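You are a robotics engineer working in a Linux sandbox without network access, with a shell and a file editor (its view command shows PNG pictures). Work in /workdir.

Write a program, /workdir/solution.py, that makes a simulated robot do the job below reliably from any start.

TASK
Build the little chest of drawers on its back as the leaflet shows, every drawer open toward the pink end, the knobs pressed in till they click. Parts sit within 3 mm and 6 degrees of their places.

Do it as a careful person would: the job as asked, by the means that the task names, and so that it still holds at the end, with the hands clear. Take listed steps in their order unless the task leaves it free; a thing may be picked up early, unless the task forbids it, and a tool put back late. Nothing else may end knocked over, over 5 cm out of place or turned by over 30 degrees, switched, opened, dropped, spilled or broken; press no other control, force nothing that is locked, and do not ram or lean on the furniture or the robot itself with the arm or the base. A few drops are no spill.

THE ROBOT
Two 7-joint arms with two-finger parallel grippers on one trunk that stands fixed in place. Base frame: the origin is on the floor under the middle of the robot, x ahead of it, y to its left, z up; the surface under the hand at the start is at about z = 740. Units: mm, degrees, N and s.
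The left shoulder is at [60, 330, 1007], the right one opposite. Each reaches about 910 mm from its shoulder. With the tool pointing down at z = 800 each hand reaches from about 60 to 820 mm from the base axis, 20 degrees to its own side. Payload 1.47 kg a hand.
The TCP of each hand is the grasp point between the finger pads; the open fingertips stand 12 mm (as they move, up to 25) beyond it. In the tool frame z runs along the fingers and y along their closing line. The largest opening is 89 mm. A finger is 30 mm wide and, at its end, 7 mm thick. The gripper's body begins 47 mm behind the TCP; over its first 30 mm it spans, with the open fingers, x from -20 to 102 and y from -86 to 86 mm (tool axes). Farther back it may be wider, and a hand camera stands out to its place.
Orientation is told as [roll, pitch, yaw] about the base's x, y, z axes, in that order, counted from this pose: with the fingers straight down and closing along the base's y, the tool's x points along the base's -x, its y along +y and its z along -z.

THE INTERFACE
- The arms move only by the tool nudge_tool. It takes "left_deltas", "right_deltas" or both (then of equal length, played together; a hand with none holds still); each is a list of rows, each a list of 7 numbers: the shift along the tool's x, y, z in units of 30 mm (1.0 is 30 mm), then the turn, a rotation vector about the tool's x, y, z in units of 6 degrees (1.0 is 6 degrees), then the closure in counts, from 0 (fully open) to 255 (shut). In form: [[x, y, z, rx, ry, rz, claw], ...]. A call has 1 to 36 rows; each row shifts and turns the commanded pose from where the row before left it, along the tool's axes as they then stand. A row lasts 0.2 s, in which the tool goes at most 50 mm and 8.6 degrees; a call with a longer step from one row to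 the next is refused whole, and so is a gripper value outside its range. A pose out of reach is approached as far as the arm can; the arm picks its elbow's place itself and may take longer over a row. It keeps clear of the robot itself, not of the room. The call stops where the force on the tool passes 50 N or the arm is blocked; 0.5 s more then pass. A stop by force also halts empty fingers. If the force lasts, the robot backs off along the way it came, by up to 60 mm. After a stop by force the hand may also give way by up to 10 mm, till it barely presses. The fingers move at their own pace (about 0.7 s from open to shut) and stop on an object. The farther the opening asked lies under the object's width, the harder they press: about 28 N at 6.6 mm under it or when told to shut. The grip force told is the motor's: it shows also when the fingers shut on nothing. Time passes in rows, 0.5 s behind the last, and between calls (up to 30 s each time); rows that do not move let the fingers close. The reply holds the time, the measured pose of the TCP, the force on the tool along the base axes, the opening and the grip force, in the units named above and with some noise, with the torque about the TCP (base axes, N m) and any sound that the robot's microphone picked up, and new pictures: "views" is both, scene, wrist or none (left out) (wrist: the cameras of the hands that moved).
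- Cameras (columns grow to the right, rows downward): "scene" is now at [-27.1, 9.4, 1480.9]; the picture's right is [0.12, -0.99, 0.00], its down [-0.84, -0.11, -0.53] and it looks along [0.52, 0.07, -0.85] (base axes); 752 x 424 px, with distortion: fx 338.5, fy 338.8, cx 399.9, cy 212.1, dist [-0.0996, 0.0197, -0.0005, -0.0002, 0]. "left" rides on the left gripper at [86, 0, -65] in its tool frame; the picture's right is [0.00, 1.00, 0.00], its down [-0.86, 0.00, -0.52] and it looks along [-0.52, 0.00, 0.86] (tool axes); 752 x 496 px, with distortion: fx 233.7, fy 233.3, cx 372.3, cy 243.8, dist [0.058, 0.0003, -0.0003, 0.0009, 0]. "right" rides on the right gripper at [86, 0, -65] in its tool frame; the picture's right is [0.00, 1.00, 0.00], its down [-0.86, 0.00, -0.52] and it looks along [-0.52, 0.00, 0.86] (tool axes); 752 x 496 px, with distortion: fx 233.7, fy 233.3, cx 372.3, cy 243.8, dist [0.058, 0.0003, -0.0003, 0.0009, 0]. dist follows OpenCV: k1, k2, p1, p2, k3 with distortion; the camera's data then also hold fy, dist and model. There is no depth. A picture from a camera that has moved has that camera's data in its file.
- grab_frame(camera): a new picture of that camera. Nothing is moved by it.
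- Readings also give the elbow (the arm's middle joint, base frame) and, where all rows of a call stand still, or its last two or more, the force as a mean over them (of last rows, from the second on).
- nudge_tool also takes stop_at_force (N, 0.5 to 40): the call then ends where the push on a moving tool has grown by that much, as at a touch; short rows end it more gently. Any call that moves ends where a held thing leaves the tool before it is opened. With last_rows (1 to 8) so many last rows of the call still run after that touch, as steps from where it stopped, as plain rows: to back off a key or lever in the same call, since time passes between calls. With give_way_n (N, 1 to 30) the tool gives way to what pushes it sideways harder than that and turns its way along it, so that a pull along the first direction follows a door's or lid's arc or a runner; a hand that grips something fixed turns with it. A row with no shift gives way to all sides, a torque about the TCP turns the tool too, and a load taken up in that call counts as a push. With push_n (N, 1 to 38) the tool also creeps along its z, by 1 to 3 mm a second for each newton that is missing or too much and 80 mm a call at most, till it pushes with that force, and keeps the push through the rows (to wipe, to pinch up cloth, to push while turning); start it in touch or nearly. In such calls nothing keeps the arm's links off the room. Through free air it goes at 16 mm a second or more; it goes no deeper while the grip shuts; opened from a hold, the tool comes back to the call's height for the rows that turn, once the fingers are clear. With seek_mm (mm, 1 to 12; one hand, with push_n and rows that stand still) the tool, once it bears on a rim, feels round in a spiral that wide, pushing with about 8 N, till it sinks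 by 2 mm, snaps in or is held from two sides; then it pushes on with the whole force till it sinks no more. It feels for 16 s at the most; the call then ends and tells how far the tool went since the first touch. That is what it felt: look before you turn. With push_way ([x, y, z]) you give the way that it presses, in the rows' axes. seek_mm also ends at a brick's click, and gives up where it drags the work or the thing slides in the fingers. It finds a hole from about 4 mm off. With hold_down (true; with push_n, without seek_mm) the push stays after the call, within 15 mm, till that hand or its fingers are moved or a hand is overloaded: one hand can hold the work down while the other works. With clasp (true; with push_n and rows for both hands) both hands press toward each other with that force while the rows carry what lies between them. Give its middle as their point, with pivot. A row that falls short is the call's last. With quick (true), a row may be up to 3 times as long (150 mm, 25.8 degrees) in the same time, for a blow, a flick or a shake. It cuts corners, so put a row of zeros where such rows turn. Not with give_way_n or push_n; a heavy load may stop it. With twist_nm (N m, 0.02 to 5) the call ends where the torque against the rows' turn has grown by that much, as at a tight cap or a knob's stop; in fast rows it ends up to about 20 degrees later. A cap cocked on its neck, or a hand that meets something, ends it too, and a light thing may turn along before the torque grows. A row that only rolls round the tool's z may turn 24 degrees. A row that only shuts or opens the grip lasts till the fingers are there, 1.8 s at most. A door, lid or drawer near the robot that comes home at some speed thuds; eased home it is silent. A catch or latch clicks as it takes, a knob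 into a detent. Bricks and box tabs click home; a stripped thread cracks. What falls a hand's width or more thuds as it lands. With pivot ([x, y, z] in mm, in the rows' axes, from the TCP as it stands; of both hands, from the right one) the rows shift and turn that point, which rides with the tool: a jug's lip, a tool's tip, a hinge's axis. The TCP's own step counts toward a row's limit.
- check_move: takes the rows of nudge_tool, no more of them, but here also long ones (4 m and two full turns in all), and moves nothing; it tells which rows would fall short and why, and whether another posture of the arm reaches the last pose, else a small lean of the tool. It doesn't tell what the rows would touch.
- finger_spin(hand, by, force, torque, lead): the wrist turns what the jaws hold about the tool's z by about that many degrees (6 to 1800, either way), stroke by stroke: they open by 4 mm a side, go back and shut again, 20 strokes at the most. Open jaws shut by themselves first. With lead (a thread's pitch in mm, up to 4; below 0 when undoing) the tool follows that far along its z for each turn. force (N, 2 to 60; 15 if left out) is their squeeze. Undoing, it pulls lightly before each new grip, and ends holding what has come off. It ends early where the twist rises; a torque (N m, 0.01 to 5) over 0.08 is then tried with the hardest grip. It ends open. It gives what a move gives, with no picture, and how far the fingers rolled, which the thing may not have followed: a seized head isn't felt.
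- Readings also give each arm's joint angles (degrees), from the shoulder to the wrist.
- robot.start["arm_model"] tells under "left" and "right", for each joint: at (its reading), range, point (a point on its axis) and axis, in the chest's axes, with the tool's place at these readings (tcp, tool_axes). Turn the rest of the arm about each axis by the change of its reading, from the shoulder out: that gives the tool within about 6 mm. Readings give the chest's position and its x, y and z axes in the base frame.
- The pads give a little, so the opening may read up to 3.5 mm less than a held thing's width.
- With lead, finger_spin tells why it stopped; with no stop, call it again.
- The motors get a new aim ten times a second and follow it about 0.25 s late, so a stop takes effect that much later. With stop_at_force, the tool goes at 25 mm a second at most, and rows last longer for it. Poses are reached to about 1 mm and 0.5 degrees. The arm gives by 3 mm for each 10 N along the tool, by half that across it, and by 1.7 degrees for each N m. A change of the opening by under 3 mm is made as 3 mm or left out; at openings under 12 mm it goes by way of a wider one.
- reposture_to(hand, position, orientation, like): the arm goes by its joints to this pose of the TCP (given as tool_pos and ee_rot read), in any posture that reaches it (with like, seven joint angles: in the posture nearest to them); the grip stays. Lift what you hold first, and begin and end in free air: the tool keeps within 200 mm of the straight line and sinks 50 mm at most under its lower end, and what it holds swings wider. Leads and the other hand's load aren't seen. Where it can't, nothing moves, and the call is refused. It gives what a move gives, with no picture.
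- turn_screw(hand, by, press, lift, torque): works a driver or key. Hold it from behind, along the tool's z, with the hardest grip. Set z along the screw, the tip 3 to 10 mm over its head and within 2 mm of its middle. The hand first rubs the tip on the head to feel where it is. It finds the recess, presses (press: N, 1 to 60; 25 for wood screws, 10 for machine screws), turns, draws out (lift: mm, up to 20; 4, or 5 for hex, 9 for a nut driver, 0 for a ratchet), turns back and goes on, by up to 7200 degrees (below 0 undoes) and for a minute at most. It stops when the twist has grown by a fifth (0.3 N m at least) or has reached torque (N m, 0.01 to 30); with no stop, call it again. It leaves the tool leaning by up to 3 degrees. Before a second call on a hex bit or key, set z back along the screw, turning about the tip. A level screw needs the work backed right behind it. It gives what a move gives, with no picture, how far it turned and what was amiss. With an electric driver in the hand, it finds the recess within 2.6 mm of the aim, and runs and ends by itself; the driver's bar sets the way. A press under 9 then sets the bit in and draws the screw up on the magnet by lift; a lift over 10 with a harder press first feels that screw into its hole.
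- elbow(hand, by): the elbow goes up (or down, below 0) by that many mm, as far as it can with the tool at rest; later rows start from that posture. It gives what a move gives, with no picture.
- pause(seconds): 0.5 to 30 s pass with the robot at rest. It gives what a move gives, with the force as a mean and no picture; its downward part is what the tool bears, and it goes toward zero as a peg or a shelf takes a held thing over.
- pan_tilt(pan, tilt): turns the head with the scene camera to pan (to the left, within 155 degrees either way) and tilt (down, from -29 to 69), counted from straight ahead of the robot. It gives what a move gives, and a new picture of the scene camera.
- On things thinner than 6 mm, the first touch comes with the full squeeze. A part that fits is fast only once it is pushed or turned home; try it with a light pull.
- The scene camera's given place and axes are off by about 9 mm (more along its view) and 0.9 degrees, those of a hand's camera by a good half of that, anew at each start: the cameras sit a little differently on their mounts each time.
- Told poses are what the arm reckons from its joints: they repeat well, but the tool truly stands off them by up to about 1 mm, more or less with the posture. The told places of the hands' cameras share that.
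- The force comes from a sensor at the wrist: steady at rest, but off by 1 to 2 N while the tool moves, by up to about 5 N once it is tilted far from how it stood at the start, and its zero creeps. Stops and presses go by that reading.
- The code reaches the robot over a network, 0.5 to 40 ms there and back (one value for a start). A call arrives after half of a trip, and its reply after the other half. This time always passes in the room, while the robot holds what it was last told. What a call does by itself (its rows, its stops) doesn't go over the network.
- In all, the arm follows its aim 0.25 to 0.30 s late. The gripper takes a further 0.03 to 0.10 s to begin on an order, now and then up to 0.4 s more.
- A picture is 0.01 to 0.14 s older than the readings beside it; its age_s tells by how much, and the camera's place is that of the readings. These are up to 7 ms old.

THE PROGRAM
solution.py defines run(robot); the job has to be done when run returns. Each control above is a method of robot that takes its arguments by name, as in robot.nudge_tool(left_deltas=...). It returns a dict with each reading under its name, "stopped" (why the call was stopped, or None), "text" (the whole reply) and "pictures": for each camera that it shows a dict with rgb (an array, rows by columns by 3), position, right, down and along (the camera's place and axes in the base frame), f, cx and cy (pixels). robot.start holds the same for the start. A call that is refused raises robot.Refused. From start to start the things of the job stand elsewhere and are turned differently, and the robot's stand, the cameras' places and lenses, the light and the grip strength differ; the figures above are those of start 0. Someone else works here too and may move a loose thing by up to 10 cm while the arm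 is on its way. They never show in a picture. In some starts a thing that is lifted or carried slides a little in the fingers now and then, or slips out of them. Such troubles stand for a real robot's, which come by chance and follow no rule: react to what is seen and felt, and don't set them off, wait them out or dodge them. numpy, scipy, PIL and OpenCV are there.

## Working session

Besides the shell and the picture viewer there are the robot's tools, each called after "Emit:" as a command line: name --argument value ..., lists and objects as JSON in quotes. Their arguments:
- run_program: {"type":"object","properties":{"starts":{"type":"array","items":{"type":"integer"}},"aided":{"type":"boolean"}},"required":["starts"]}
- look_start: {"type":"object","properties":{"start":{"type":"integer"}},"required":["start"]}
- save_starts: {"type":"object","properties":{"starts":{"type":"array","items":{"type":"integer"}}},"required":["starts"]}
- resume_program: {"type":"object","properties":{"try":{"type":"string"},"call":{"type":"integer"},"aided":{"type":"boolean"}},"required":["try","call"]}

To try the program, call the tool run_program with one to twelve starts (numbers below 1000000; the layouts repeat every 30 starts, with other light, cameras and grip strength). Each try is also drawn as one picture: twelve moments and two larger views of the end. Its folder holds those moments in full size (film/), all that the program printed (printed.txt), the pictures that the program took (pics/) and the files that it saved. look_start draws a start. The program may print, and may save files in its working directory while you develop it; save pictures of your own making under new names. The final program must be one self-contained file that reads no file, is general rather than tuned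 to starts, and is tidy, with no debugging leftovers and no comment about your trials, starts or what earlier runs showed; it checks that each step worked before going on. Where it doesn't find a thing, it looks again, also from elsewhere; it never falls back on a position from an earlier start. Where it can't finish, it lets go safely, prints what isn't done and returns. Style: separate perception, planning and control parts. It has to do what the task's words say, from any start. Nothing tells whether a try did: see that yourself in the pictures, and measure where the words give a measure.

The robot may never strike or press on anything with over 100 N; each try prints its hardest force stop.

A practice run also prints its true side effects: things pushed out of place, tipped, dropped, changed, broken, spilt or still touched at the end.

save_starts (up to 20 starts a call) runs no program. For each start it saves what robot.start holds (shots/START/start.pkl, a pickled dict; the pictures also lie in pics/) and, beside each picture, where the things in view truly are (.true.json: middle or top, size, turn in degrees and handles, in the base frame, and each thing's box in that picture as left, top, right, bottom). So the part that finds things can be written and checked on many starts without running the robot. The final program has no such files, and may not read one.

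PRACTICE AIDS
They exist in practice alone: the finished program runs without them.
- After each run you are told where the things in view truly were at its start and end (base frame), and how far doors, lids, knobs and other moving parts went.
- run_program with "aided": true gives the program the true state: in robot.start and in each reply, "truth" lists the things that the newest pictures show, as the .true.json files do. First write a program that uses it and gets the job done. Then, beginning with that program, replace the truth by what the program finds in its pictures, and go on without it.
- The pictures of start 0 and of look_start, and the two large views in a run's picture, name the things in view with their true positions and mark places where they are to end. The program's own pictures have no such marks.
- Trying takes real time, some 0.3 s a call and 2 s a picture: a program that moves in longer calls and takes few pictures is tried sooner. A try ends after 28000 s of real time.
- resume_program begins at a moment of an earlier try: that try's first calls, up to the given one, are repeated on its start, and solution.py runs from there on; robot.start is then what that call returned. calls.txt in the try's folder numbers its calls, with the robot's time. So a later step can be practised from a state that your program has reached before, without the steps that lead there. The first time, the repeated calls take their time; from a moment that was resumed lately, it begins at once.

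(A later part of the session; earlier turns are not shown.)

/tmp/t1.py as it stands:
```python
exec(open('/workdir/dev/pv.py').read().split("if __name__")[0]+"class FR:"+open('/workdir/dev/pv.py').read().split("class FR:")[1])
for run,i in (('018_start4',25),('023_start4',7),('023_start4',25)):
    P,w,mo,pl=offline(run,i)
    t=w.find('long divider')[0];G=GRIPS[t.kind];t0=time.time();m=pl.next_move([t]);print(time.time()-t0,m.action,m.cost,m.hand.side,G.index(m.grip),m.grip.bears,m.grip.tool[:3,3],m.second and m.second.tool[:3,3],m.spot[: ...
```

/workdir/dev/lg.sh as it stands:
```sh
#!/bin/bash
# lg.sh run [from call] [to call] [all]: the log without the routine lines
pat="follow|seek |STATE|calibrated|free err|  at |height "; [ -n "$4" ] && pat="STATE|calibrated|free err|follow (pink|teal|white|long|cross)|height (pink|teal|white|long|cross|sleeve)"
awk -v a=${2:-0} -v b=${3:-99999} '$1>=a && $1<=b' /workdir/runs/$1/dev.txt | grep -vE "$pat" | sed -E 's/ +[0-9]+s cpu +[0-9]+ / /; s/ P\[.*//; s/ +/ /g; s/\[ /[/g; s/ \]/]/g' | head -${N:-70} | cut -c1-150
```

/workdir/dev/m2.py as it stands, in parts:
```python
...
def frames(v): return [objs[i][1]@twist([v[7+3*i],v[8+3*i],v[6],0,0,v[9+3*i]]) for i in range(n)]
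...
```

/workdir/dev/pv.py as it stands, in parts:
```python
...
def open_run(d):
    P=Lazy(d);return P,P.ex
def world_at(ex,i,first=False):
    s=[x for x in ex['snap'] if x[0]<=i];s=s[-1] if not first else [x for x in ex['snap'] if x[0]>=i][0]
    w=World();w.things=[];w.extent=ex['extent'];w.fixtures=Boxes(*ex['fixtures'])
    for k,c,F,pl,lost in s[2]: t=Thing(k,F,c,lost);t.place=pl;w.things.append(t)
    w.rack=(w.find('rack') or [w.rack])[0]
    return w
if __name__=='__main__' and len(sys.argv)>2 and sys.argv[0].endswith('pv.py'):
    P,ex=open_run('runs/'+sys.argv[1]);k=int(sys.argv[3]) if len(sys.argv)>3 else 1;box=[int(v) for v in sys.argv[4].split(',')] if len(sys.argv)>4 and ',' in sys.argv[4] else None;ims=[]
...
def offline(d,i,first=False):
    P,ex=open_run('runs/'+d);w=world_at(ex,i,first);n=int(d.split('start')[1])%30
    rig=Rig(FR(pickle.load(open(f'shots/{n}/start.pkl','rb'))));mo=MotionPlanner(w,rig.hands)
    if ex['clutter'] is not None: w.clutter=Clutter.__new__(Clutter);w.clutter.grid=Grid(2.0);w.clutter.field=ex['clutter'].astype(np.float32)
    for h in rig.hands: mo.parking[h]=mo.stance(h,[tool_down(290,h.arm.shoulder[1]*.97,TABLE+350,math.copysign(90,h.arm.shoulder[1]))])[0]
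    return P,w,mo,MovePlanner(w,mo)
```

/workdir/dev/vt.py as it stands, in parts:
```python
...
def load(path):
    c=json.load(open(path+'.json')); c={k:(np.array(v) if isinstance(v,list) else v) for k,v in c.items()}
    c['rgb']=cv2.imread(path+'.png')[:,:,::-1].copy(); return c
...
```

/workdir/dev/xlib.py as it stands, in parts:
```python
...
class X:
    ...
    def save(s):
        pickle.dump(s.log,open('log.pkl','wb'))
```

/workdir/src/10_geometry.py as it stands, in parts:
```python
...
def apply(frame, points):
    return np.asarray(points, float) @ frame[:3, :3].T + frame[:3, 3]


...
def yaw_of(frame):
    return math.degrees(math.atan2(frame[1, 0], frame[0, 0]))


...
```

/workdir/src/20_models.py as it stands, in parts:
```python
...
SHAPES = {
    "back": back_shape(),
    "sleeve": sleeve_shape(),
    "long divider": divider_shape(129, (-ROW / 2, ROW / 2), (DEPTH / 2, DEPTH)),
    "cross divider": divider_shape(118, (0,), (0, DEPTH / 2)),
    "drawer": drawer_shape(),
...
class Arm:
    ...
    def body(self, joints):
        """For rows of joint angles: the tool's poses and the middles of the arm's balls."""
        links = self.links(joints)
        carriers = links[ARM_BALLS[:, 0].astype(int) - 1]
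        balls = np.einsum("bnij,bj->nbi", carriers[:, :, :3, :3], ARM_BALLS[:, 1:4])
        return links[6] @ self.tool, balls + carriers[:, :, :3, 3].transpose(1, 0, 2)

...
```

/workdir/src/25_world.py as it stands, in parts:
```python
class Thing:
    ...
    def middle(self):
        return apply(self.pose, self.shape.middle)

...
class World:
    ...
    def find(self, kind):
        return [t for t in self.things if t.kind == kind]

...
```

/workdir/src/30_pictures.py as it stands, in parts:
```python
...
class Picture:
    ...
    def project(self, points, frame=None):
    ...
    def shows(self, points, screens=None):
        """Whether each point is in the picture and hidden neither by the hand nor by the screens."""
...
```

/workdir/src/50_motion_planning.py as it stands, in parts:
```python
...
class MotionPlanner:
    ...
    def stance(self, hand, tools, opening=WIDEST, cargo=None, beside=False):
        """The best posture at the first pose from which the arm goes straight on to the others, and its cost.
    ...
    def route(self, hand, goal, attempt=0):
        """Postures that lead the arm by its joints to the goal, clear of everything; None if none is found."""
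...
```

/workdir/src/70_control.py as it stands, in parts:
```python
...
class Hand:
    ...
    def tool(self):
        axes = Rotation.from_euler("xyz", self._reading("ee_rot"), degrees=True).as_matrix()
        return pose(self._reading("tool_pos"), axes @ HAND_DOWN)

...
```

```bash
cd /workdir; cat dev/base.py dev/x_common.py; N=90 dev/lg.sh 032_start0 330 520 all
```

```text
import glob,sys,pickle,json,time,os
os.chdir('/workdir')
for _f in sorted(glob.glob('src/*.py')): exec(compile(open(_f).read(),_f,'exec'))
sys.path.insert(0,'dev'); import vt
np.set_printoptions(suppress=True,precision=2,linewidth=170)
def overlay(p,items,k=2,box=None,gamma=1):
    im=cv2.resize(p.rgb,None,fx=k,fy=k,interpolation=cv2.INTER_CUBIC)
    if gamma!=1: im=(255*(im/255.)**gamma).astype(np.uint8)
    for it in items:
        if isinstance(it,np.ndarray): uv=p.project(it);col=(255,255,0)
        else: o=Outline(p,*it);uv=p.project(apply(it[1],o.points));col=(255,0,0)
        for u in uv: cv2.circle(im,(int(round((u[0]+.5)*k-.5)),int(round((u[1]+.5)*k-.5))),1 if k>2 else 0,col,-1)
    if box: im=im[box[1]*k:box[3]*k,box[0]*k:box[2]*k]
    return im
def box_edges(B,sp=2):
    out=[]
    for F,h in zip(B.frames,B.halves):
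        for a,b in np.array(wire_box(h[0],h[1],-h[2],h[2])):
            out.append(apply(F,np.linspace(a,b,int(np.linalg.norm(a-b)/sp)+2)))
    return np.concatenate(out)
def grid(ims,n):
    h=max(i.shape[0] for i in ims);w=max(i.shape[1] for i in ims)
    ims=[np.pad(i,((0,h-i.shape[0]),(0,w-i.shape[1]),(0,0))) for i in ims]
    ims=ims+[ims[0]*0]*(-len(ims)%n)
    return np.vstack([np.hstack(ims[i:i+n]) for i in range(0,len(ims),n)])
exec(open('dev/x_common.py').read())
def load_run(d):
    """pictures of a run in the order taken, with fresh cameras"""
    log,extra=pickle.load(open(d+'/log.pkl','rb'));cams={k:Camera() for k in ('scene','left','right')};out=[]
    files=[(f[:-5],np.array(json.load(open(f))['position'])) for f in sorted(glob.glob(d+'/pics/*.json')) if 'true' not in f]
    k=0
    for e in log:
        c=[i for i,(f,p) in enumerate(files) if np.abs(p-e['position']).max()<.06 and (i>=k or 'pics/000' in f)]
        if not c: out.append(None);continue
        f=files[c[0]][0];k=max(k,c[0]+1);name=f.split('_')[-1]
        p=Picture(vt.load(f),cams[name],e['tool'],Boxes(*e['screens']));p.name=name;p.file=f;p.logged=e['correction'];p.index=len(out);out.append(p)
    return out,cams,extra
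PCOL=dict(table=(0,90,0),pink=(255,100,200),white=(255,255,255),teal=(0,220,220),blue=(40,40,255),board=(200,180,120),brass=(255,60,0),gold=(255,220,0))
def paintview(p):
    h,w=p.rgb.shape[:2];px=np.stack(np.meshgrid(np.arange(w),np.arange(h)),-1).astype(np.float32);o=np.zeros((h,w,3))
    for k,c in PCOL.items():
        m=p.painted(px,[k])[...,None];o=o*(1-m)+m*c
    return o.astype(np.uint8)
def load_cal(d):
    P,cams,tr=load_run(d);c,th=pickle.load(open(d+'/cal.pkl','rb'))
    for k in c: cams[k].correction=c[k]
    w=World();w.things=[Thing(k,F,col) for k,col,F in th];return P,cams,w

import pickle
np.set_printoptions(suppress=True,precision=2,linewidth=200)
KINDS={'gold chest back':'back','blue chest sleeve':'sleeve','two-slot divider':'long divider','one-slot divider':'cross divider','drawer knob':'knob'}
def truth_things(items):
    out=[]
    for t in items:
        c=np.array(t['centre'],float);n=t['name']
        if n=='drawer knob':
            a=rotation((0,0,t['yaw']))[:,0];F=pose(c-6.5*a,np.array([UP,np.cross(-a,UP),-a]).T);out.append(Thing('knob',F))
        elif n in KINDS or n.endswith('little drawer'):
            k=KINDS.get(n,'drawer');out.append(Thing(k,flat_pose(c[0],c[1],c[2]-t['size'][2]/2,t['yaw']),n.split()[0] if k=='drawer' else None))
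    return out
def truth_world(items):
    w=World();w.things=[];seen=set()
    for t in truth_things(items):
        key=tuple(np.round(t.middle))
        if key not in seen: seen.add(key);w.things.append(t)
    l=w.find('long divider');x0,y0=l[0].pose[:2,3] if l else (489,300)
    w.fixtures=Boxes.spanning((-400,1400,y0+180,y0+400,0,2500),(x0+39,x0+79,y0-520,y0-302,740,752))+Boxes.spanning((0,200,-203,203,0,290)).moved(shift(x0+130,y0-142,740)@turn(y=25))
    return w
def travel(pl,h,target,also=()):
    q,c=pl.stance(h,[target,*also],h.opening,h.cargo)
    if q is None: print('no stance',h.side,target[:3,3]);return False
    r=pl.route(h,q)
    if r is None: print('no route');return False
    t0=h.rig.readings['time_s']
    for k,j in enumerate(r):
        s=h.reposture(j,target if k==len(r)-1 else None)
        if s or np.abs(h.joints-j).max()>4: print('  rep',s,j,h.joints-j)
    print(h.side,'at',target[:3,3],'q',np.round(q),'cost %.1f'%c,'n',len(r),'dt %.1f'%(h.rig.readings['time_s']-t0))
    return True
def err(h,T=None):
    T=h.aim if T is None else T
    return np.r_[h.tool[:3,3]-T[:3,3],rotation_vector(h.tool[:3,:3]@T[:3,:3].T)]
LOG=[]
_init=Picture.__init__
def _logged(self,data,camera,tool=None,screens=None):
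    _init(self,data,camera,tool,screens);self.index=len(LOG)
    LOG.append(dict(position=np.array(data['position']),tool=tool,screens=(self.screens.frames,self.screens.halves),correction=camera.correction.copy()))
def dump_log(extra=None): pickle.dump((LOG,extra),open('log.pkl','wb'))
Picture.__init__=_logged
 333 p78 follow sleeve True m0.88 d0.6/0.0 terr [-0.48 -0.71 -0.03] 0.3 
 352 p86 follow knob True m0.76 d0.4/2.0 terr [-0.12 -0.3 0.] 1.0 
 352 p86 follow knob True m0.77 d0.4/0.0 terr [-114.46 74.64 0.] 39.0 
 352 p86 follow knob True m0.74 d0.6/2.0 terr [0.22 -0.06 0.] 1.0 
 352 p86 follow knob True m0.78 d0.7/0.0 terr [-0.88 0.74 0.] 0.0 
 352 p86 follow knob True m0.78 d1.3/0.0 terr [-0.04 -0.1 0.] 0.0 
 352 p86 follow knob True m0.78 d1.1/0.0 terr [0.06 0.6 0.] 1.0 
 352 p86 PLAN build in knob [594.96 -277.1 747.] right g0 c0.3 place [-29.5 -43.] 0
 353 p86 at right [619. -285. 827.] q[3. 31. 1. 97. 2. 59. 21.]
 355 p87 follow knob True m0.83 d0.8/0.0 terr [-0.64 -0.7 0.] 0.0 
 357 p88 follow knob True m0.72 d0.2/2.0 terr [-0.34 -0.4 0.] 2.0 
 360 p88 shut 14.1 g28.1
 364 p88 at right [519. 145. 872.] q[67. 62. 2. 65. -78. 96. 129.]
 365 p89 held1 knob d[0. 0. -0. -0. -0. 0.] terr [0.39 -0.8 -0.81] 90.1
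 365 p89 follow sleeve True m0.99 d2.0/0.0 terr [-0.02 1.22 -0.03] 0.3 
 367 p90 held1 knob d[0. -0. 0. 0. 0. 0.] terr [0.59 -0.4 -1.31] 90.1
 367 p90 follow sleeve True m0.91 d0.3/0.1 terr [-0.29 1.29 -0.03] 0.4 
 369 p90 guard 3 stop err[-0.31 0.16 6.18 0.02 -0.26 -0.17] F[0.3 -2.4 0.3]
 370 p90 HEARD ['snap']
 370 p90 STOP nudge_tool stopped in row 3 (right hand): it sank and bears again, or is held from two sides; the commanded pose is now the measured one
 370 p90 press 15 {'seek_mm': 3} d[2.1 -3.7 -6.5] F[-0.5 -2. 0.6]
 373 p90 PLAN build in knob [481.22 -97.06 747.] left g0 c0.9 place [-29.5 0.] 105
 377 p90 at left [456. -98. 827.] q[48. 28. 1. 104. -8. 44. -123.]
 379 p91 follow knob True m0.85 d0.9/0.0 terr [-0.68 -0.36 0.] 1.0 
 381 p92 follow knob True m0.80 d0.2/2.0 terr [-0.68 -0.36 0.] 3.0 
 384 p92 shut 14.1 g28.3
 390 p92 at left [506. 80. 872.] q[72. 55. -25. 84. -44. 99. 135.]
 391 p93 held1 knob d[-0.18 -1.1 -1.42 0. 0. 0.] terr [-1.63 -1.69 0.75] 90.4
 391 p93 follow sleeve True m0.97 d4.0/0.2 terr [0.32 -1.32 -0.03] 0.6 
 393 p94 held1 knob d[-0.12 2.45 -1.01 -0. 0. -0.] terr [0.55 -3.5 -0.12] 90.1
 393 p94 follow sleeve True m0.92 d0.8/0.1 terr [0.27 -2.14 -0.03] 0.7 
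 395 p94 guard 3 stop err[-0.17 -0.27 7.22 0.08 0.23 0.05] F[0. 1.1 0.9]
 396 p94 HEARD ['snap']
 396 p94 STOP nudge_tool stopped in row 3 (left hand): it sank and bears again, or is held from two sides; the commanded pose is now the measured one
 396 p94 press 15 {'seek_mm': 3} d[0.8 -1.1 -6.5] F[-0.5 0.9 2.2]
 399 p94 PLAN build in knob [449.12 -251.26 747.] right g0 c0.8 place [29.5 -43.] 0
 404 p94 at right [474. -255. 827.] q[13. 8. -4. 131. 4. 48. 15.]
 406 p95 follow knob True m0.75 d0.7/0.0 terr [-1.48 0.44 0.] 0.0 
 408 p96 follow knob True m0.49 d0.7/0.0 terr [-0.88 0.14 0.] 0.0 
 411 p96 shut 14.1 g27.6
 415 p96 at right [471. 175. 872.] q[58. 69. 31. 60. -100. 114. 128.]
 416 p97 held1 knob d[-0.06 -1.18 -0.48 0. 0. -0.] terr [0.65 1.4 -0.99] 90.0
 416 p97 follow sleeve True m0.85 d3.4/0.5 terr [0.22 1.15 -0.03] 0.1 
 418 p98 held1 knob d[-0. -0. -0. 0. -0. 0.] terr [0.05 1. 0.01] 90.0
 418 p98 follow sleeve True m0.92 d0.3/0.1 terr [-0.04 1. -0.03] 0.1 
 421 p98 HEARD ['snap']
 421 p98 STOP nudge_tool stopped in row 3 (right hand): it sank and bears again, or is held from two sides; the commanded pose is now the measured one
 421 p98 press 15 {'seek_mm': 3} d[0.5 0.8 -1.8] F[0.3 -2.8 1.1]
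 424 p98 PLAN build in knob [335.54 -177.36 747.] left g0 c1.0 place [-29.5 43.] 105
 430 p98 at left [353. -196. 827.] q[43. 42. 23. 83. -15. 65. 22.]
 432 p99 follow knob True m0.74 d1.8/2.0 terr [-164.26 -129.26 0.] 104.0 
 434 p100 follow knob True m0.70 d0.5/6.0 terr [-163.96 -129.26 0.] 110.0 
 437 p100 shut 14.1 g27.7
 441 p100 at left [484. 43. 872.] q[67. 57. -12. 76. -49. 108. 138.]
 442 p101 held1 knob d[-0.1 0.56 -0.86 -0. -0. 0.] terr [-23.72 -36.78 46.08] 90.2
 442 p101 follow sleeve True m0.89 d1.9/0.4 terr [-0.74 -0.73 -0.03] 0.5 
 444 p102 held1 knob d[0.01 0.24 0.08 0. 0. 0.] terr [-23.78 -36.68 10.88] 90.2
 444 p102 follow sleeve True m0.87 d0.3/0.1 terr [-0.61 -1. -0.04] 0.5 
 447 p102 HEARD ['snap']
 447 p102 STOP nudge_tool stopped in row 3 (left hand): it sank and bears again, or is held from two sides; the commanded pose is now the measured one
 447 p102 press 15 {'seek_mm': 3} d[0.1 -0.3 -1.7] F[-0.6 1. 2.6]
 450 p102 PLAN set down knob [497.88 -49.3 747.] left g8 c10.4 spot [285. -215. 747.]
 452 p102 at left [504. -39. 827.] q[36. 29. 0. 102. 16. 49. 85.]
 454 p103 follow knob True m0.74 d1.3/2.0 terr [-0.12 -1.5 0.] 1.0 
 456 p104 follow knob True m0.66 d0.2/4.0 terr [0.48 -1.8 0.] 3.0 
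 459 p104 shut 14.1 g24.8
 462 p104 at left [280. -220. 804.] q[55. 33. 11. 103. 8. 41. 104.]
 463 p105 held1 knob d[-1.56 0.88 0.33 0. -0. 0.] terr [-1.92 -2.57 0.] 65.1
 466 p105 guard 3 stop err[-0.13 -0.38 2. 0. -0.28 0.14] F[-0.1 0.5 0.1]
 470 p106 follow knob True m0.78 d3.4/0.0 terr [-1.1 -1.6 0.] 91.0 
 470 p106 PLAN build in knob [278.9 -216.6 747.] left g0 c1.4 place [29.5 43.] 120
 471 p106 at left [297. -199. 827.] q[59. 29. 5. 103. 6. 46. 105.]
 473 p107 follow knob True m0.76 d0.4/0.0 terr [-0.8 -1.9 0.] 91.0 
 475 p108 follow knob True m0.64 d0.8/2.0 terr [-1.1 -2.5 0.] 89.0 
 478 p108 shut 14.1 g28.4
 482 p108 at left [440. 73. 872.] q[73. 60. -26. 74. -31. 114. 137.]
 483 p109 held1 knob d[0. 0.5 0.03 -0. 0. -0.] terr [-0.35 -0.91 -1.94] 91.4
 483 p109 follow sleeve True m0.89 d1.0/0.3 terr [-0.56 -0.04 -0.04] 0.2 
 485 p110 held1 knob d[-0.01 -1. -0.06 -0. -0. -0.] terr [-0.36 -0.71 -1.14] 91.4
 485 p110 follow sleeve True m0.90 d0.1/0.1 terr [-0.55 0.1 -0.04] 0.4 
 487 p110 guard 3 stop err[0.49 0.25 4.96 0.29 -0.09 0.2] F[-0.1 1.1 0.9]
 488 p110 HEARD ['snap']
 488 p110 STOP nudge_tool stopped in row 3 (left hand): it sank and bears again, or is held from two sides; the commanded pose is now the measured one
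 488 p110 press 15 {'seek_mm': 3} d[-0.6 -0.7 -6.2] F[-0.8 1.2 2.3]
 491 p110 PLAN build in knob [580.06 -210.4 747.] right g0 c11.4 place [29.5 0.] 0
 497 p110 at right [561. -227. 827.] q[30. 17. -20. 124. 15. 36. 139.]
 499 p111 follow knob True m0.82 d0.7/0.0 terr [0.36 1.2 -0.] 1.0 
 501 p112 follow knob True m0.82 d0.9/0.0 terr [1.26 1.2 -0.] 1.0 
 503 p112 guard 4 stop err[-0.38 -0.95 12.06 -0.27 0.16 -0.01] F[0. 0.1 0.3]
 503 p112 FAILED the fingers met something on their way round the knob
```

View /workdir/v/a.png

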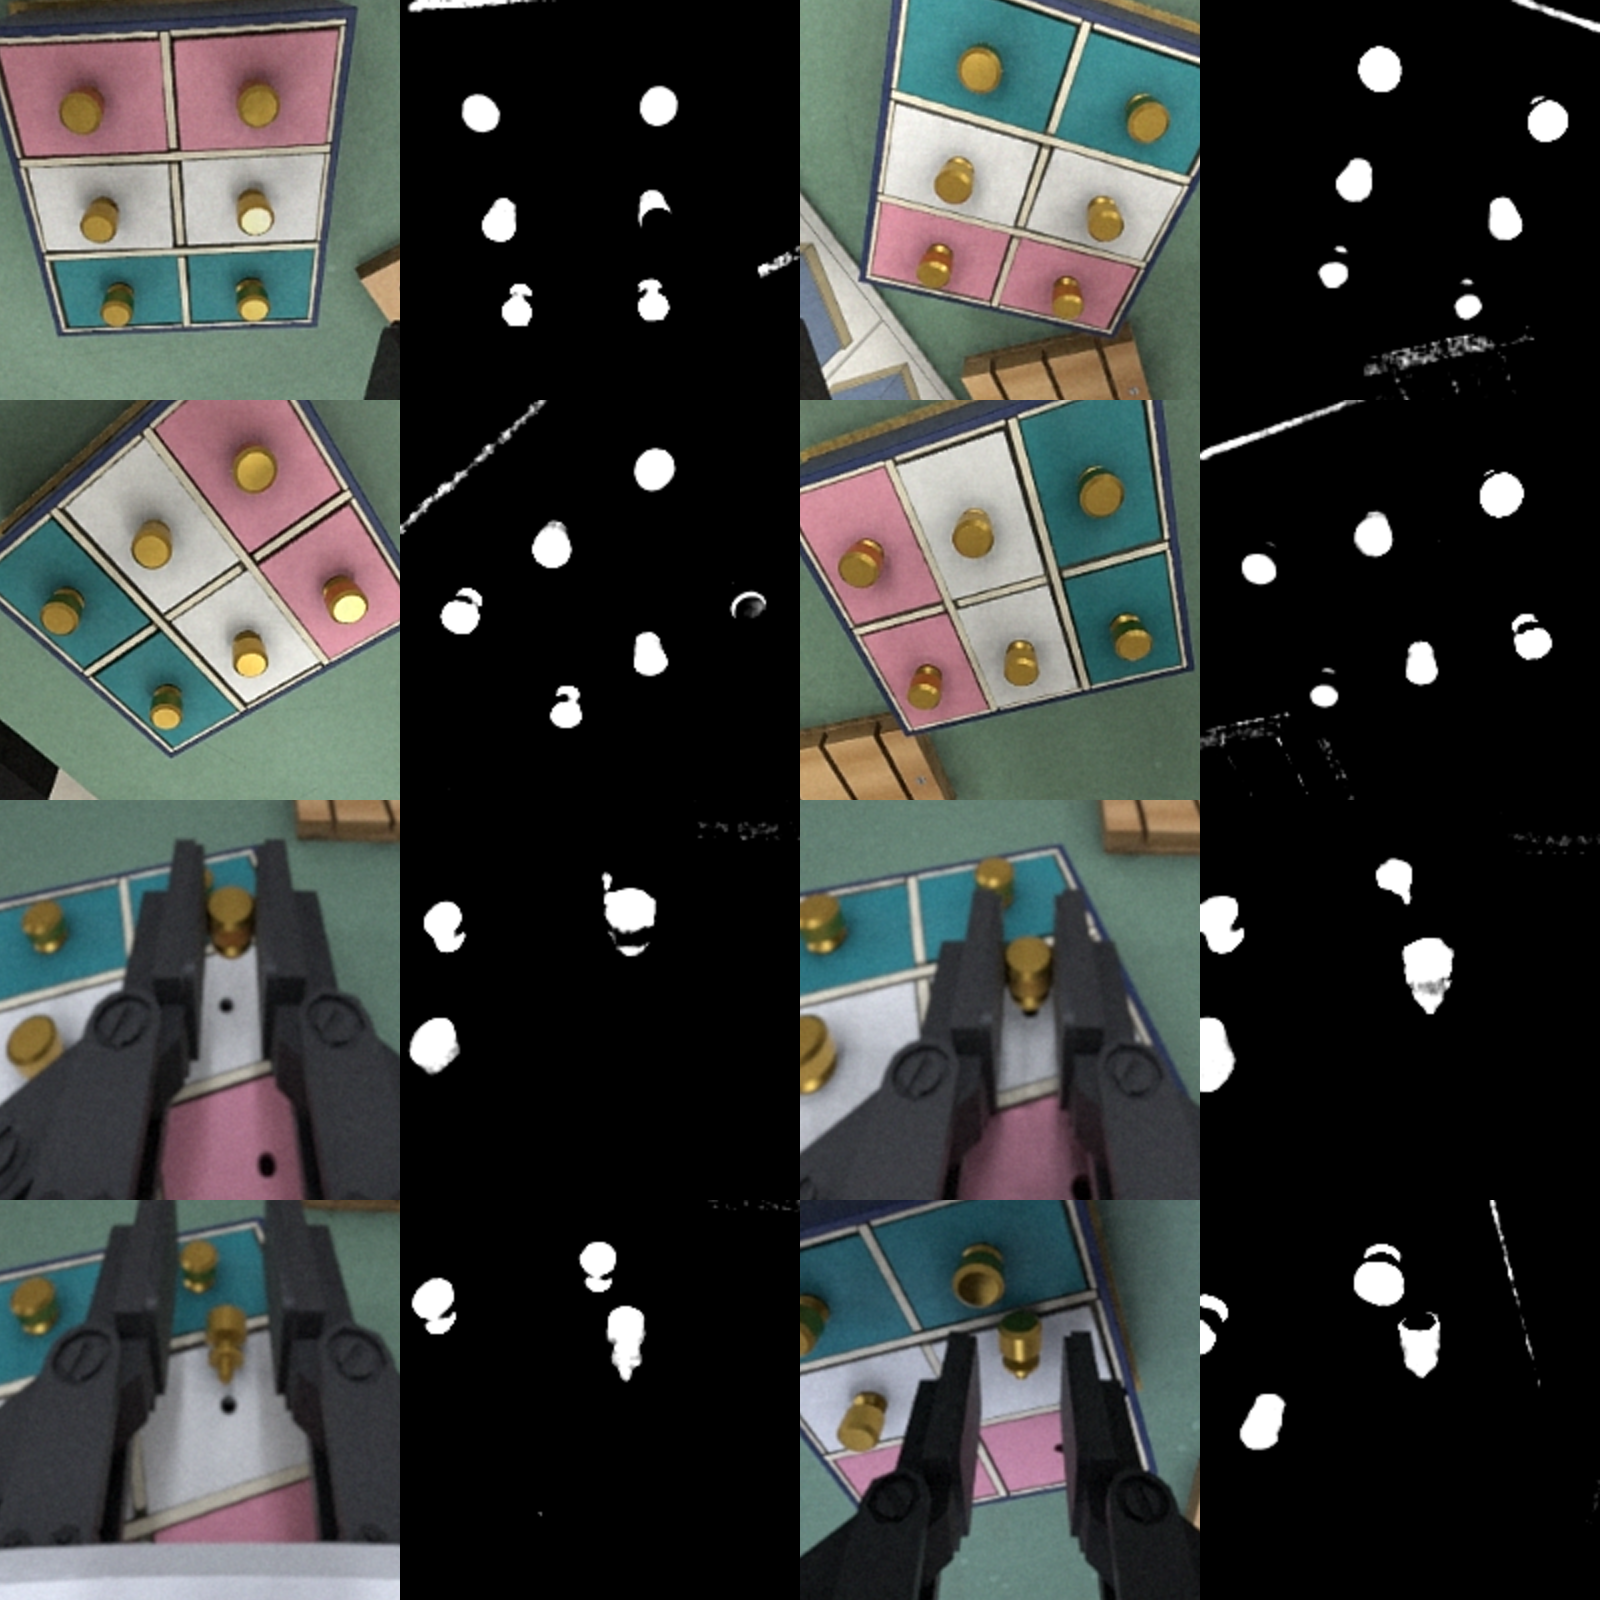

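```bash
cd /workdir; cat > /tmp/h1.py <<'E'
exec(open('/workdir/dev/pv.py').read().split("if __name__")[0])
K=SHAPES['knob']
def sil(p,F,er=1):
    m=np.zeros(p.rgb.shape[:2],np.uint8)
    for pc in K.pieces: cv2.fillConvexPoly(m,cv2.convexHull(np.round(p.project(apply(F,pc))).astype(np.int32)),1)
    return cv2.erode(m,np.ones((2*er+1,)*2)) if er>0 else cv2.dilate(m,np.ones((1-2*er,)*2))
img=np.zeros((700,1400,3),np.uint8)
def plot(h,rgb,off):
    for (r,b),c in zip(h,rgb):
        x,y=int(300+r*200),int(150-b*200)
        if 0<=x<700 and 0<=y<700: img[y-1:y+1,off+x-1:off+x+1]=np.clip(c*1.3,0,255)
for run,idx in (('032_start0',[145,146,86,85,84]),('032_start1',[128,129]),('032_start2',[80,81,82])):
    P,ex=open_run('runs/'+run)
    for i in idx:
        p=P[i];w=world_at(ex,i);allm=np.zeros(p.rgb.shape[:2],np.uint8)
        for t in w.find('knob'):
            if t.lost or not p.shows(t.middle[None])[0]: continue
            m=sil(p,t.pose,2)>0;allm|=sil(p,t.pose,-4)
            plot(p.hues[m],p.rgb[m],0)
        m=(allm==0)&(p.brightness>-1.8)&(np.random.rand(*allm.shape)<.1)
        plot(p.hues[m],p.rgb[m],700)
for off in (0,700):
  for v in np.arange(-1.5,2.01,.5):
    cv2.line(img,(off+int(300+v*200),0),(off+int(300+v*200),700),(70,70,70) if v else (160,160,160));cv2.line(img,(off,int(150+v*200)),(off+700,int(150+v*200)),(70,70,70) if v else (160,160,160))
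vt.save('v/a.png',img)
E
python3 /tmp/h1.py
```

```text
(no output)
```

View /workdir/v/a.png

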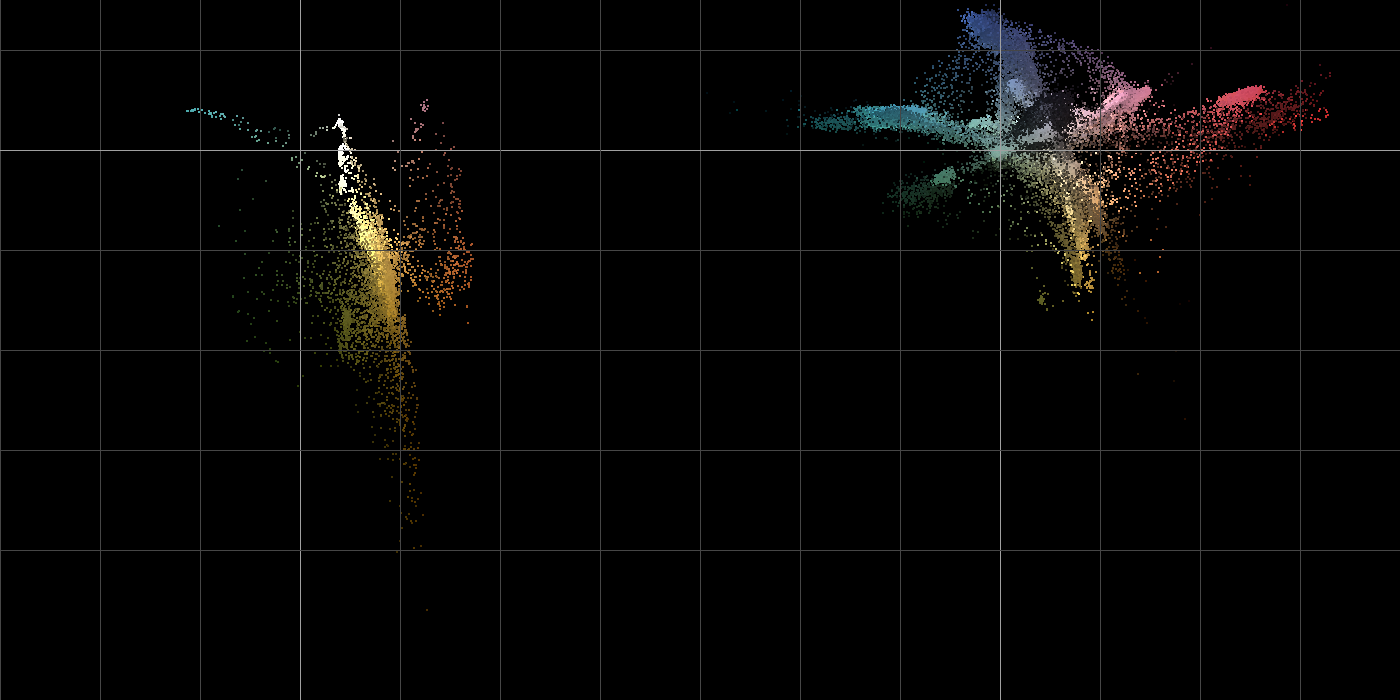

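```bash
cd /workdir; N=60 dev/lg.sh 032_start2 455 490 all; sed -n '468,484p' runs/032_start2/calls.txt | cut -c1-260; grep -h "guard 3" runs/032_start*/dev.txt | awk '$1>340' | cut -c20-130 | head -40
```

```text
 457 p112 PLAN build in knob [715.32 -217.44 747.] right g0 c0.9 place [29.5 0.] -105
 459 p112 at right [729. -196. 827.] q[13. 59. -0. 49. -4. 77. -44.]
 461 p113 follow knob True m0.76 d0.6/0.0 terr [-0.28 -1.44 0.] 2.0 
 463 p114 follow knob True m0.79 d0.7/0.0 terr [0.02 -0.84 0.] 2.0 
 466 p114 shut 14.0 g22.4
 470 p114 at right [580. 145. 872.] q[31. 47. -7. 92. 107. 72. -139.]
 471 p115 held1 knob d[0. -0. 0. 0. 0. 0.] terr [0.64 1.46 1.47] 89.9
 471 p115 follow sleeve True m0.84 d3.4/0.2 terr [0.9 -0.96 -0.08] 0.0 
 473 p116 held1 knob d[-0.19 0.7 -1.51 0. -0. -0.] terr [0.99 0.36 1.47] 89.9
 473 p116 follow sleeve True m0.75 d0.5/0.2 terr [0.72 -0.51 -0.08] 0.2 
 475 p116 guard 3 stop err[-0.44 0.45 8.68 -0.2 -0.06 -0.13] F[-2.8 3.3 2.8]
 476 p116 STOP nudge_tool stopped in row 3 (right hand): it sank and bears again, or is held from two sides; the commanded pose is now the measured on
 476 p116 press 15 {'seek_mm': 3} d[-1.3 10.1 -11.1] F[-3.1 3.4 2.4]
 477 p116 press 26 {'rows': 8} d[1.8 1.9 -1.2] F[-9. -2.5 25.]
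 481 p117 follow sleeve True m0.90 d2.9/0.2 terr [-0.49 1.3 -0.08] 0.4 
 481 p117 height knob None
 481 p117 FAILED the knob is not in its place
468 785.4 s nudge_tool
469 787.4 s reposture_to
470 789.3 s reposture_to
471 790.1 s nudge_tool
472 791.8 s nudge_tool
473 792.5 s nudge_tool
474 793.6 s nudge_tool
475 795.0 s nudge_tool
476 803.8 s nudge_tool
477 806.0 s nudge_tool
478 807.8 s nudge_tool
479 809.1 s nudge_tool
480 810.1 s nudge_tool
481 810.9 s nudge_tool
482 812.3 s nudge_tool
483 813.1 s nudge_tool
484 815.1 s reposture_to
p90    guard 3 stop err[-0.31  0.16  6.18  0.02 -0.26 -0.17] F[ 0.3 -2.4  0.3]
p94    guard 3 stop err[-0.17 -0.27  7.22  0.08  0.23  0.05] F[0.  1.1 0.9]
p98    guard 3 free err[-0.23  0.24  1.55  0.23 -0.31  0.28] F[ 0.9 -2.3  1.3]
p102   guard 3 free err[ 0.37 -0.1   1.01  0.05 -0.17  0.03] F[-0.4  0.8  2.8]
p105   guard 3 stop err[-0.13 -0.38  2.    0.   -0.28  0.14] F[-0.1  0.5  0.1]
p110   guard 3 stop err[ 0.49  0.25  4.96  0.29 -0.09  0.2 ] F[-0.1  1.1  0.9]
p139   guard 3 stop err[-0.12  0.05  2.    0.2   0.   -0.01] F[0.5 0.1 0.7]
p144   guard 3 stop err[-0.45 -0.28  7.25 -0.25 -0.07  0.29] F[ 0.5 -2.   0.3]
p92    guard 3 stop err[-0.1   0.27  6.82 -0.03 -0.01 -0.15] F[-0.1  1.8  1.5]
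p96    guard 3 stop err[ 0.1   0.32  6.15  0.01 -0.1  -0.3 ] F[-1.3  1.1  2.2]
p100   guard 3 stop err[ 0.51 -0.2   5.3  -0.11  0.2   0.04] F[0.4 0.9 0.5]
p104   guard 3 stop err[-0.46 -0.23  1.49  0.01 -0.05 -0.14] F[0.6 0.8 0.8]
p114   guard 3 stop err[-0.3  -0.27  2.4   0.2  -0.    0.  ] F[ 0.9  0.4 -0.2]
p119   guard 3 stop err[-0.48 -0.17  6.42  0.05 -0.16  0.28] F[0.6 0.5 0.8]
p122   guard 3 stop err[-0.26 -0.46  1.9  -0.35  0.07  0.11] F[ 1.4  0.5 -0.3]
p127   guard 3 stop err[-0.45 -0.16  4.67  0.3   0.03 -0.06] F[0.6 0.8 0.1]
p104   guard 3 stop err[ 0.2   0.15  5.88  0.01 -0.18  0.13] F[3.1 0.3 1.6]
p108   guard 3 stop err[ 0.24  0.27  9.24 -0.14  0.03 -0.3 ] F[-3.3  5.2  5.9]
p112   guard 3 stop err[0.14 0.63 7.97 0.12 0.17 0.24] F[-3.9  5.3  5.3]
p116   guard 3 stop err[-0.44  0.45  8.68 -0.2  -0.06 -0.13] F[-2.8  3.3  2.8]
p140   guard 3 stop err[ 0.02  0.07  1.9   0.28 -0.28 -0.2 ] F[ 0.7 -2.9 -0.1]
p152   guard 3 stop err[ 0.07 -0.27  7.09  0.2   0.08  0.1 ] F[3.4 0.4 1.9]
```

```bash
cd /workdir; N=60 dev/lg.sh 032_start1 600 720 all | cut -c1-210; grep -E "STOP.*forearm|FAILED.*forearm" runs/032_start1/dev.txt | head -3 | cut -c1-400
```

```text
 605 p129 follow sleeve True m0.90 d0.6/0.5 terr [-0.09 -0.91 -0.13] 0.1 
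 605 p129 height knob 0.0
 605 p129 height knob None
 605 p129 FAILED the knob is not in its place
 614 p132 anyhow knob False [479.45 128.97 807.87] up[0. 0. 1.] terr [-0.55 -0.03 -0.13] 90.0
 627 p136 anyhow knob False [479.45 128.97 807.87] up[0. 0. 1.] terr [-0.55 -0.03 -0.13] 90.0
 634 p138 anyhow knob False [479.45 128.97 807.87] up[0. 0. 1.] terr [-0.55 -0.03 -0.13] 90.0
 642 p140 anyhow knob False [479.45 128.97 807.87] up[0. 0. 1.] terr [-0.55 -0.03 -0.13] 90.0
 650 p143 anyhow knob False [479.45 128.97 807.87] up[0. 0. 1.] terr [-0.55 -0.03 -0.13] 90.0
 658 p146 anyhow knob False [479.45 128.97 807.87] up[0. 0. 1.] terr [-0.55 -0.03 -0.13] 90.0
 661 p146 STOP reposture_to stopped (left hand): the arm was blocked (forearm on something outside); the commanded pose is now the measured one
 661 p146 FAILED the left arm was stopped on its way: stopped (left hand): the arm was blocked (forearm on something outside); the commanded pose is n
 669 p149 anyhow knob False [479.45 128.97 807.87] up[0. 0. 1.] terr [-0.55 -0.03 -0.13] 90.0
 681 p153 anyhow knob False [479.45 128.97 807.87] up[0. 0. 1.] terr [-0.55 -0.03 -0.13] 90.0
 688 p155 anyhow knob False [479.45 128.97 807.87] up[0. 0. 1.] terr [-0.55 -0.03 -0.13] 90.0
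 696 p157 anyhow knob False [479.45 128.97 807.87] up[0. 0. 1.] terr [-0.55 -0.03 -0.13] 90.0
 704 p160 anyhow knob False [479.45 128.97 807.87] up[0. 0. 1.] terr [-0.55 -0.03 -0.13] 90.0
 712 p163 anyhow knob False [479.45 128.97 807.87] up[0. 0. 1.] terr [-0.55 -0.03 -0.13] 90.0
 714 p163 STOP reposture_to stopped (left hand): the arm was blocked; the commanded pose is now the measured one
 714 p163 FAILED the left arm was stopped on its way: stopped (left hand): the arm was blocked; the commanded pose is now the measured one
 661 1130s cpu 151 p146 STOP reposture_to stopped (left hand): the arm was blocked (forearm on something outside); the commanded pose is now the measured one
 661 1130s cpu 151 p146 FAILED the left arm was stopped on its way: stopped (left hand): the arm was blocked (forearm on something outside); the commanded pose is now the measured one
 874 1569s cpu 216 p214 STOP reposture_to stopped (left hand): the arm was blocked (forearm on something outside); the commanded pose is now the measured one
```

View /workdir/runs/032_start1/film.png

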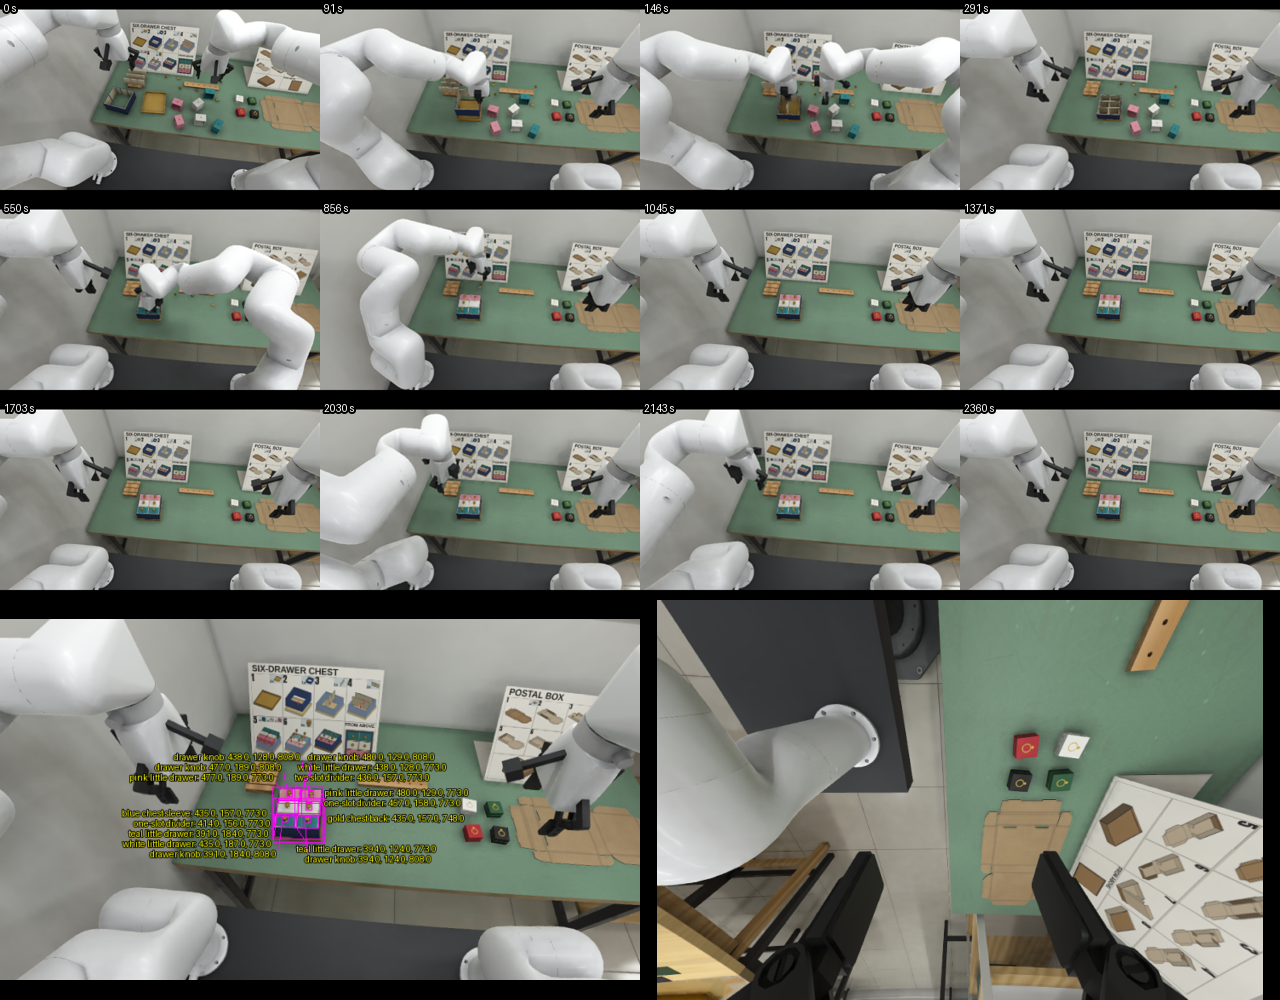

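```bash
cd /workdir; grep -E "^ *(6[0-9][0-9]|7[01][0-9]) " runs/032_start1/dev.txt | grep -E "anyhow|STATE" | sed -E 's/.*(P\[.*)/\1/' | cut -c1-100 | head -14; cat > /tmp/b1.py <<'E'
exec(open('/tmp/t1.py').read().split('\n')[0])
P,w,mo,pl=offline('032_start1',146)
print(w.extent);print(np.round(w.fixtures.frames[:,:3,3]),w.fixtures.halves)
S=pickle.load(open('runs/032_start1/state.pkl','rb'))['states']
for k in S:
    if 655<k<730: print(k,S[k]['readings']['left_joint angles'],S[k]['readings']['left_tool_pos'],S[k]['readings']['left_elbow'])
for i in range(143,148): print(i,P[i].name,P[i].tool[:3,3],yaw_of(P[i].tool))
E
python3 /tmp/b1.py; grep -A3 -i "side effect\|hardest" runs/032_start1/printed.txt | head
```

```text
 605 1018s cpu 136 p129 STATE 605
P[130, 131, 132] near[479. 129. 808.] [-0.38, -0.34, -1.0, 0.07, -1.0, -0.04, -1.0, -0.05, -0.29, -0
P[134, 135, 136] near[ 535. -438.  747.] [-0.16, -0.16]
P[137, 138] near[390. 354. 740.] [-0.18, -0.07]
P[139, 140] near[640. 354. 740.] [0.34, 0.27, -0.25, -0.27, 0.29, 0.18, 0.35, 0.15]
P[141, 142, 143] near[390. 103. 740.] [-0.31, -0.26, -1.0, -0.0, -1.0, -0.02, -0.4, -0.39, -0.18, -0
P[144, 145, 146] near[640. 103. 740.] [0.01, 0.19, -0.22, 0.01, -0.07, -0.12, -0.63, -0.39, 0.36, 0.
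 661 1130s cpu 151 p146 STATE 661
P[147, 148, 149] near[479. 129. 808.] [-0.37, -0.33, -1.0, -0.03, -1.0, 0.06, -0.32, -0.29, -0.29, -
P[151, 152, 153] near[ 535. -438.  747.] [-0.23, -0.18]
P[154, 155] near[390. 354. 740.] [-0.18, -0.08]
P[156, 157] near[640. 354. 740.] [0.35, 0.25, 0.33, 0.22, -0.27, -0.28, 0.35, 0.13]
P[158, 159, 160] near[390. 103. 740.] [-0.31, -0.26, -1.0, -0.01, -1.0, -0.01, -0.4, -0.39, -0.2, -0
P[161, 162, 163] near[640. 103. 740.] [-0.03, 0.16, -0.22, -0.03, -0.11, -0.13, -0.6, -0.39, 0.34, 0
(np.float64(260.0), np.float64(896.0), np.float64(-640.0), np.float64(484.0))
[[ 450.  634. 1250.]
 [1046.    0. 1250.]
 [ 890.  162.  750.]
 [ 994. -486.  750.]] [[1050.  150. 1250.]
 [ 150. 1500. 1250.]
 [ 200.  219.  200.]
 [ 200.   67.  200.]]
661 [18.8, -19.3, -17.3, 122.1, 14.2, 87.9, -15.1] [392.3, 260.5, 1051.4] [18.1, 361.0, 1300.0]
714 [26.7, -17.7, -24.7, 120.8, 14.0, 86.1, -3.5] [406.8, 257.9, 1048.7] [31.0, 369.0, 1300.9]
143 left [341.8 149.6 959.8] 135.20000000000002
144 left [669.6 163.  960. ] 63.59999999999999
145 left [650.   36.6 960.1] -81.4
146 left [582.9 137.8 960. ] 148.4
147 left [534.9 166.7 960.2] 34.30000000000001
```

```bash
cd /workdir; sed -n '657,664p;711,716p' runs/032_start1/calls.txt; grep -E "STOP" runs/032_start1/dev.txt | grep -v sank | cut -c1-170; cat >> /tmp/b1.py <<'E'
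h=mo.hands[0];print('park',mo.parking[h])
for k in (658,661,714):
  if k in S:
    q=np.array(S[k]['readings']['left_joint angles']);T,B=h.arm.body(q);print(k,np.round(B[0]).tolist())
q0=mo.stance(h,[P[146].tool])[0];print('q0',q0)
h.rig.readings['left_joint angles']=list(q0);h.rig.readings['right_joint angles']=list(mo.parking[mo.hands[1]])
print(mo.route(h,mo.parking[h]))
E
python3 /tmp/b1.py | tail -6
```

```text
657 1120.5 s reposture_to
658 1121.3 s nudge_tool
659 1126.3 s reposture_to
660 1128.6 s reposture_to
661 1130.4 s reposture_to
662 1132.7 s reposture_to
663 1133.4 s nudge_tool
664 1135.3 s reposture_to
711 1230.2 s reposture_to
712 1230.9 s nudge_tool
713 1236.0 s reposture_to
714 1238.2 s reposture_to
715 1240.1 s reposture_to
716 1240.8 s nudge_tool
 488  823s cpu 108 p106 STOP nudge_tool stopped in row 4 (left hand): the held thing left the tool; the commanded pose is now the measured one
 661 1130s cpu 151 p146 STOP reposture_to stopped (left hand): the arm was blocked (forearm on something outside); the commanded pose is now the measured one
 714 1238s cpu 167 p163 STOP reposture_to stopped (left hand): the arm was blocked; the commanded pose is now the measured one
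 767 1346s cpu 183 p180 STOP reposture_to stopped (left hand): the arm was blocked; the commanded pose is now the measured one
 820 1457s cpu 199 p197 STOP reposture_to stopped (left hand): the arm was blocked; the commanded pose is now the measured one
 874 1569s cpu 216 p214 STOP reposture_to stopped (left hand): the arm was blocked (forearm on something outside); the commanded pose is now the measured one
 928 1679s cpu 232 p231 STOP reposture_to stopped (left hand): the arm was blocked (forearm on something outside); the commanded pose is now the measured one
 981 1789s cpu 249 p248 STOP reposture_to stopped (left hand): the arm was blocked; the commanded pose is now the measured one
1035 1900s cpu 266 p265 STOP reposture_to stopped (left hand): the arm was blocked (forearm on something outside); the commanded pose is now the measured one
1088 2011s cpu 283 p282 STOP reposture_to stopped (left hand): the arm was blocked (forearm on something outside); the commanded pose is now the measured one
1142 2122s cpu 300 p299 STOP reposture_to stopped (left hand): the arm was blocked (forearm on something outside); the commanded pose is now the measured one
1195 2231s cpu 317 p316 STOP reposture_to stopped (left hand): the arm was blocked; the commanded pose is now the measured one
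1256 2358s cpu 337 p336 STOP reposture_to stopped (left hand): the arm was blocked; the commanded pose is now the measured one
147 left [534.9 166.7 960.2] 34.30000000000001
park [ -1.67 -48.29   2.36 135.19   1.77  93.08 -90.  ]
661 [[19.0, 344.0, 1130.0], [1.0, 353.0, 1218.0], [19.0, 386.0, 1297.0], [17.0, 336.0, 1303.0], [98.0, 360.0, 1324.0], [179.0, 358.0, 1341.0], [247.0, 353.0, 1324.0], [310.0, 368.0, 1302.0], [368.0, 374.0, 1285.0], [369.0, 327.0, 1302.0], [443.0, 342.0, 1280.0], [432.0, 323.0, 1229.0]]
714 [[25.0, 348.0, 1131.0], [10.0, 360.0, 1219.0], [32.0, 394.0, 1297.0], [30.0, 345.0, 1304.0], [111.0, 368.0, 1323.0], [193.0, 365.0, 1338.0], [260.0, 360.0, 1321.0], [323.0, 373.0, 1297.0], [380.0, 377.0, 1279.0], [382.0, 331.0, 1297.0], [456.0, 345.0, 1275.0], [445.0, 325.0, 1225.0]]
q0 [ 75.66  38.94 -74.05  94.12  38.36  76.81 144.  ]
[array([ 49.89,   9.86, -48.58, 107.81,  26.16,  82.23,  66.  ]), array([ 24.11, -19.22, -23.11, 121.5 ,  13.97,  87.65, -12.  ]), array([ -1.67, -48.29,   2.36, 135.19,   1.77,  93.08, -90.  ])]
```

```bash
cd /workdir; cp solution.py dev/last_dev_solution.py; cat > solution.py <<'E'
def run(robot):
    for pan,tilt in ((75,15),(0,5),(-75,15)):
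        robot.pan_tilt(pan=pan,tilt=tilt)
E
```

```text
(no output)
```

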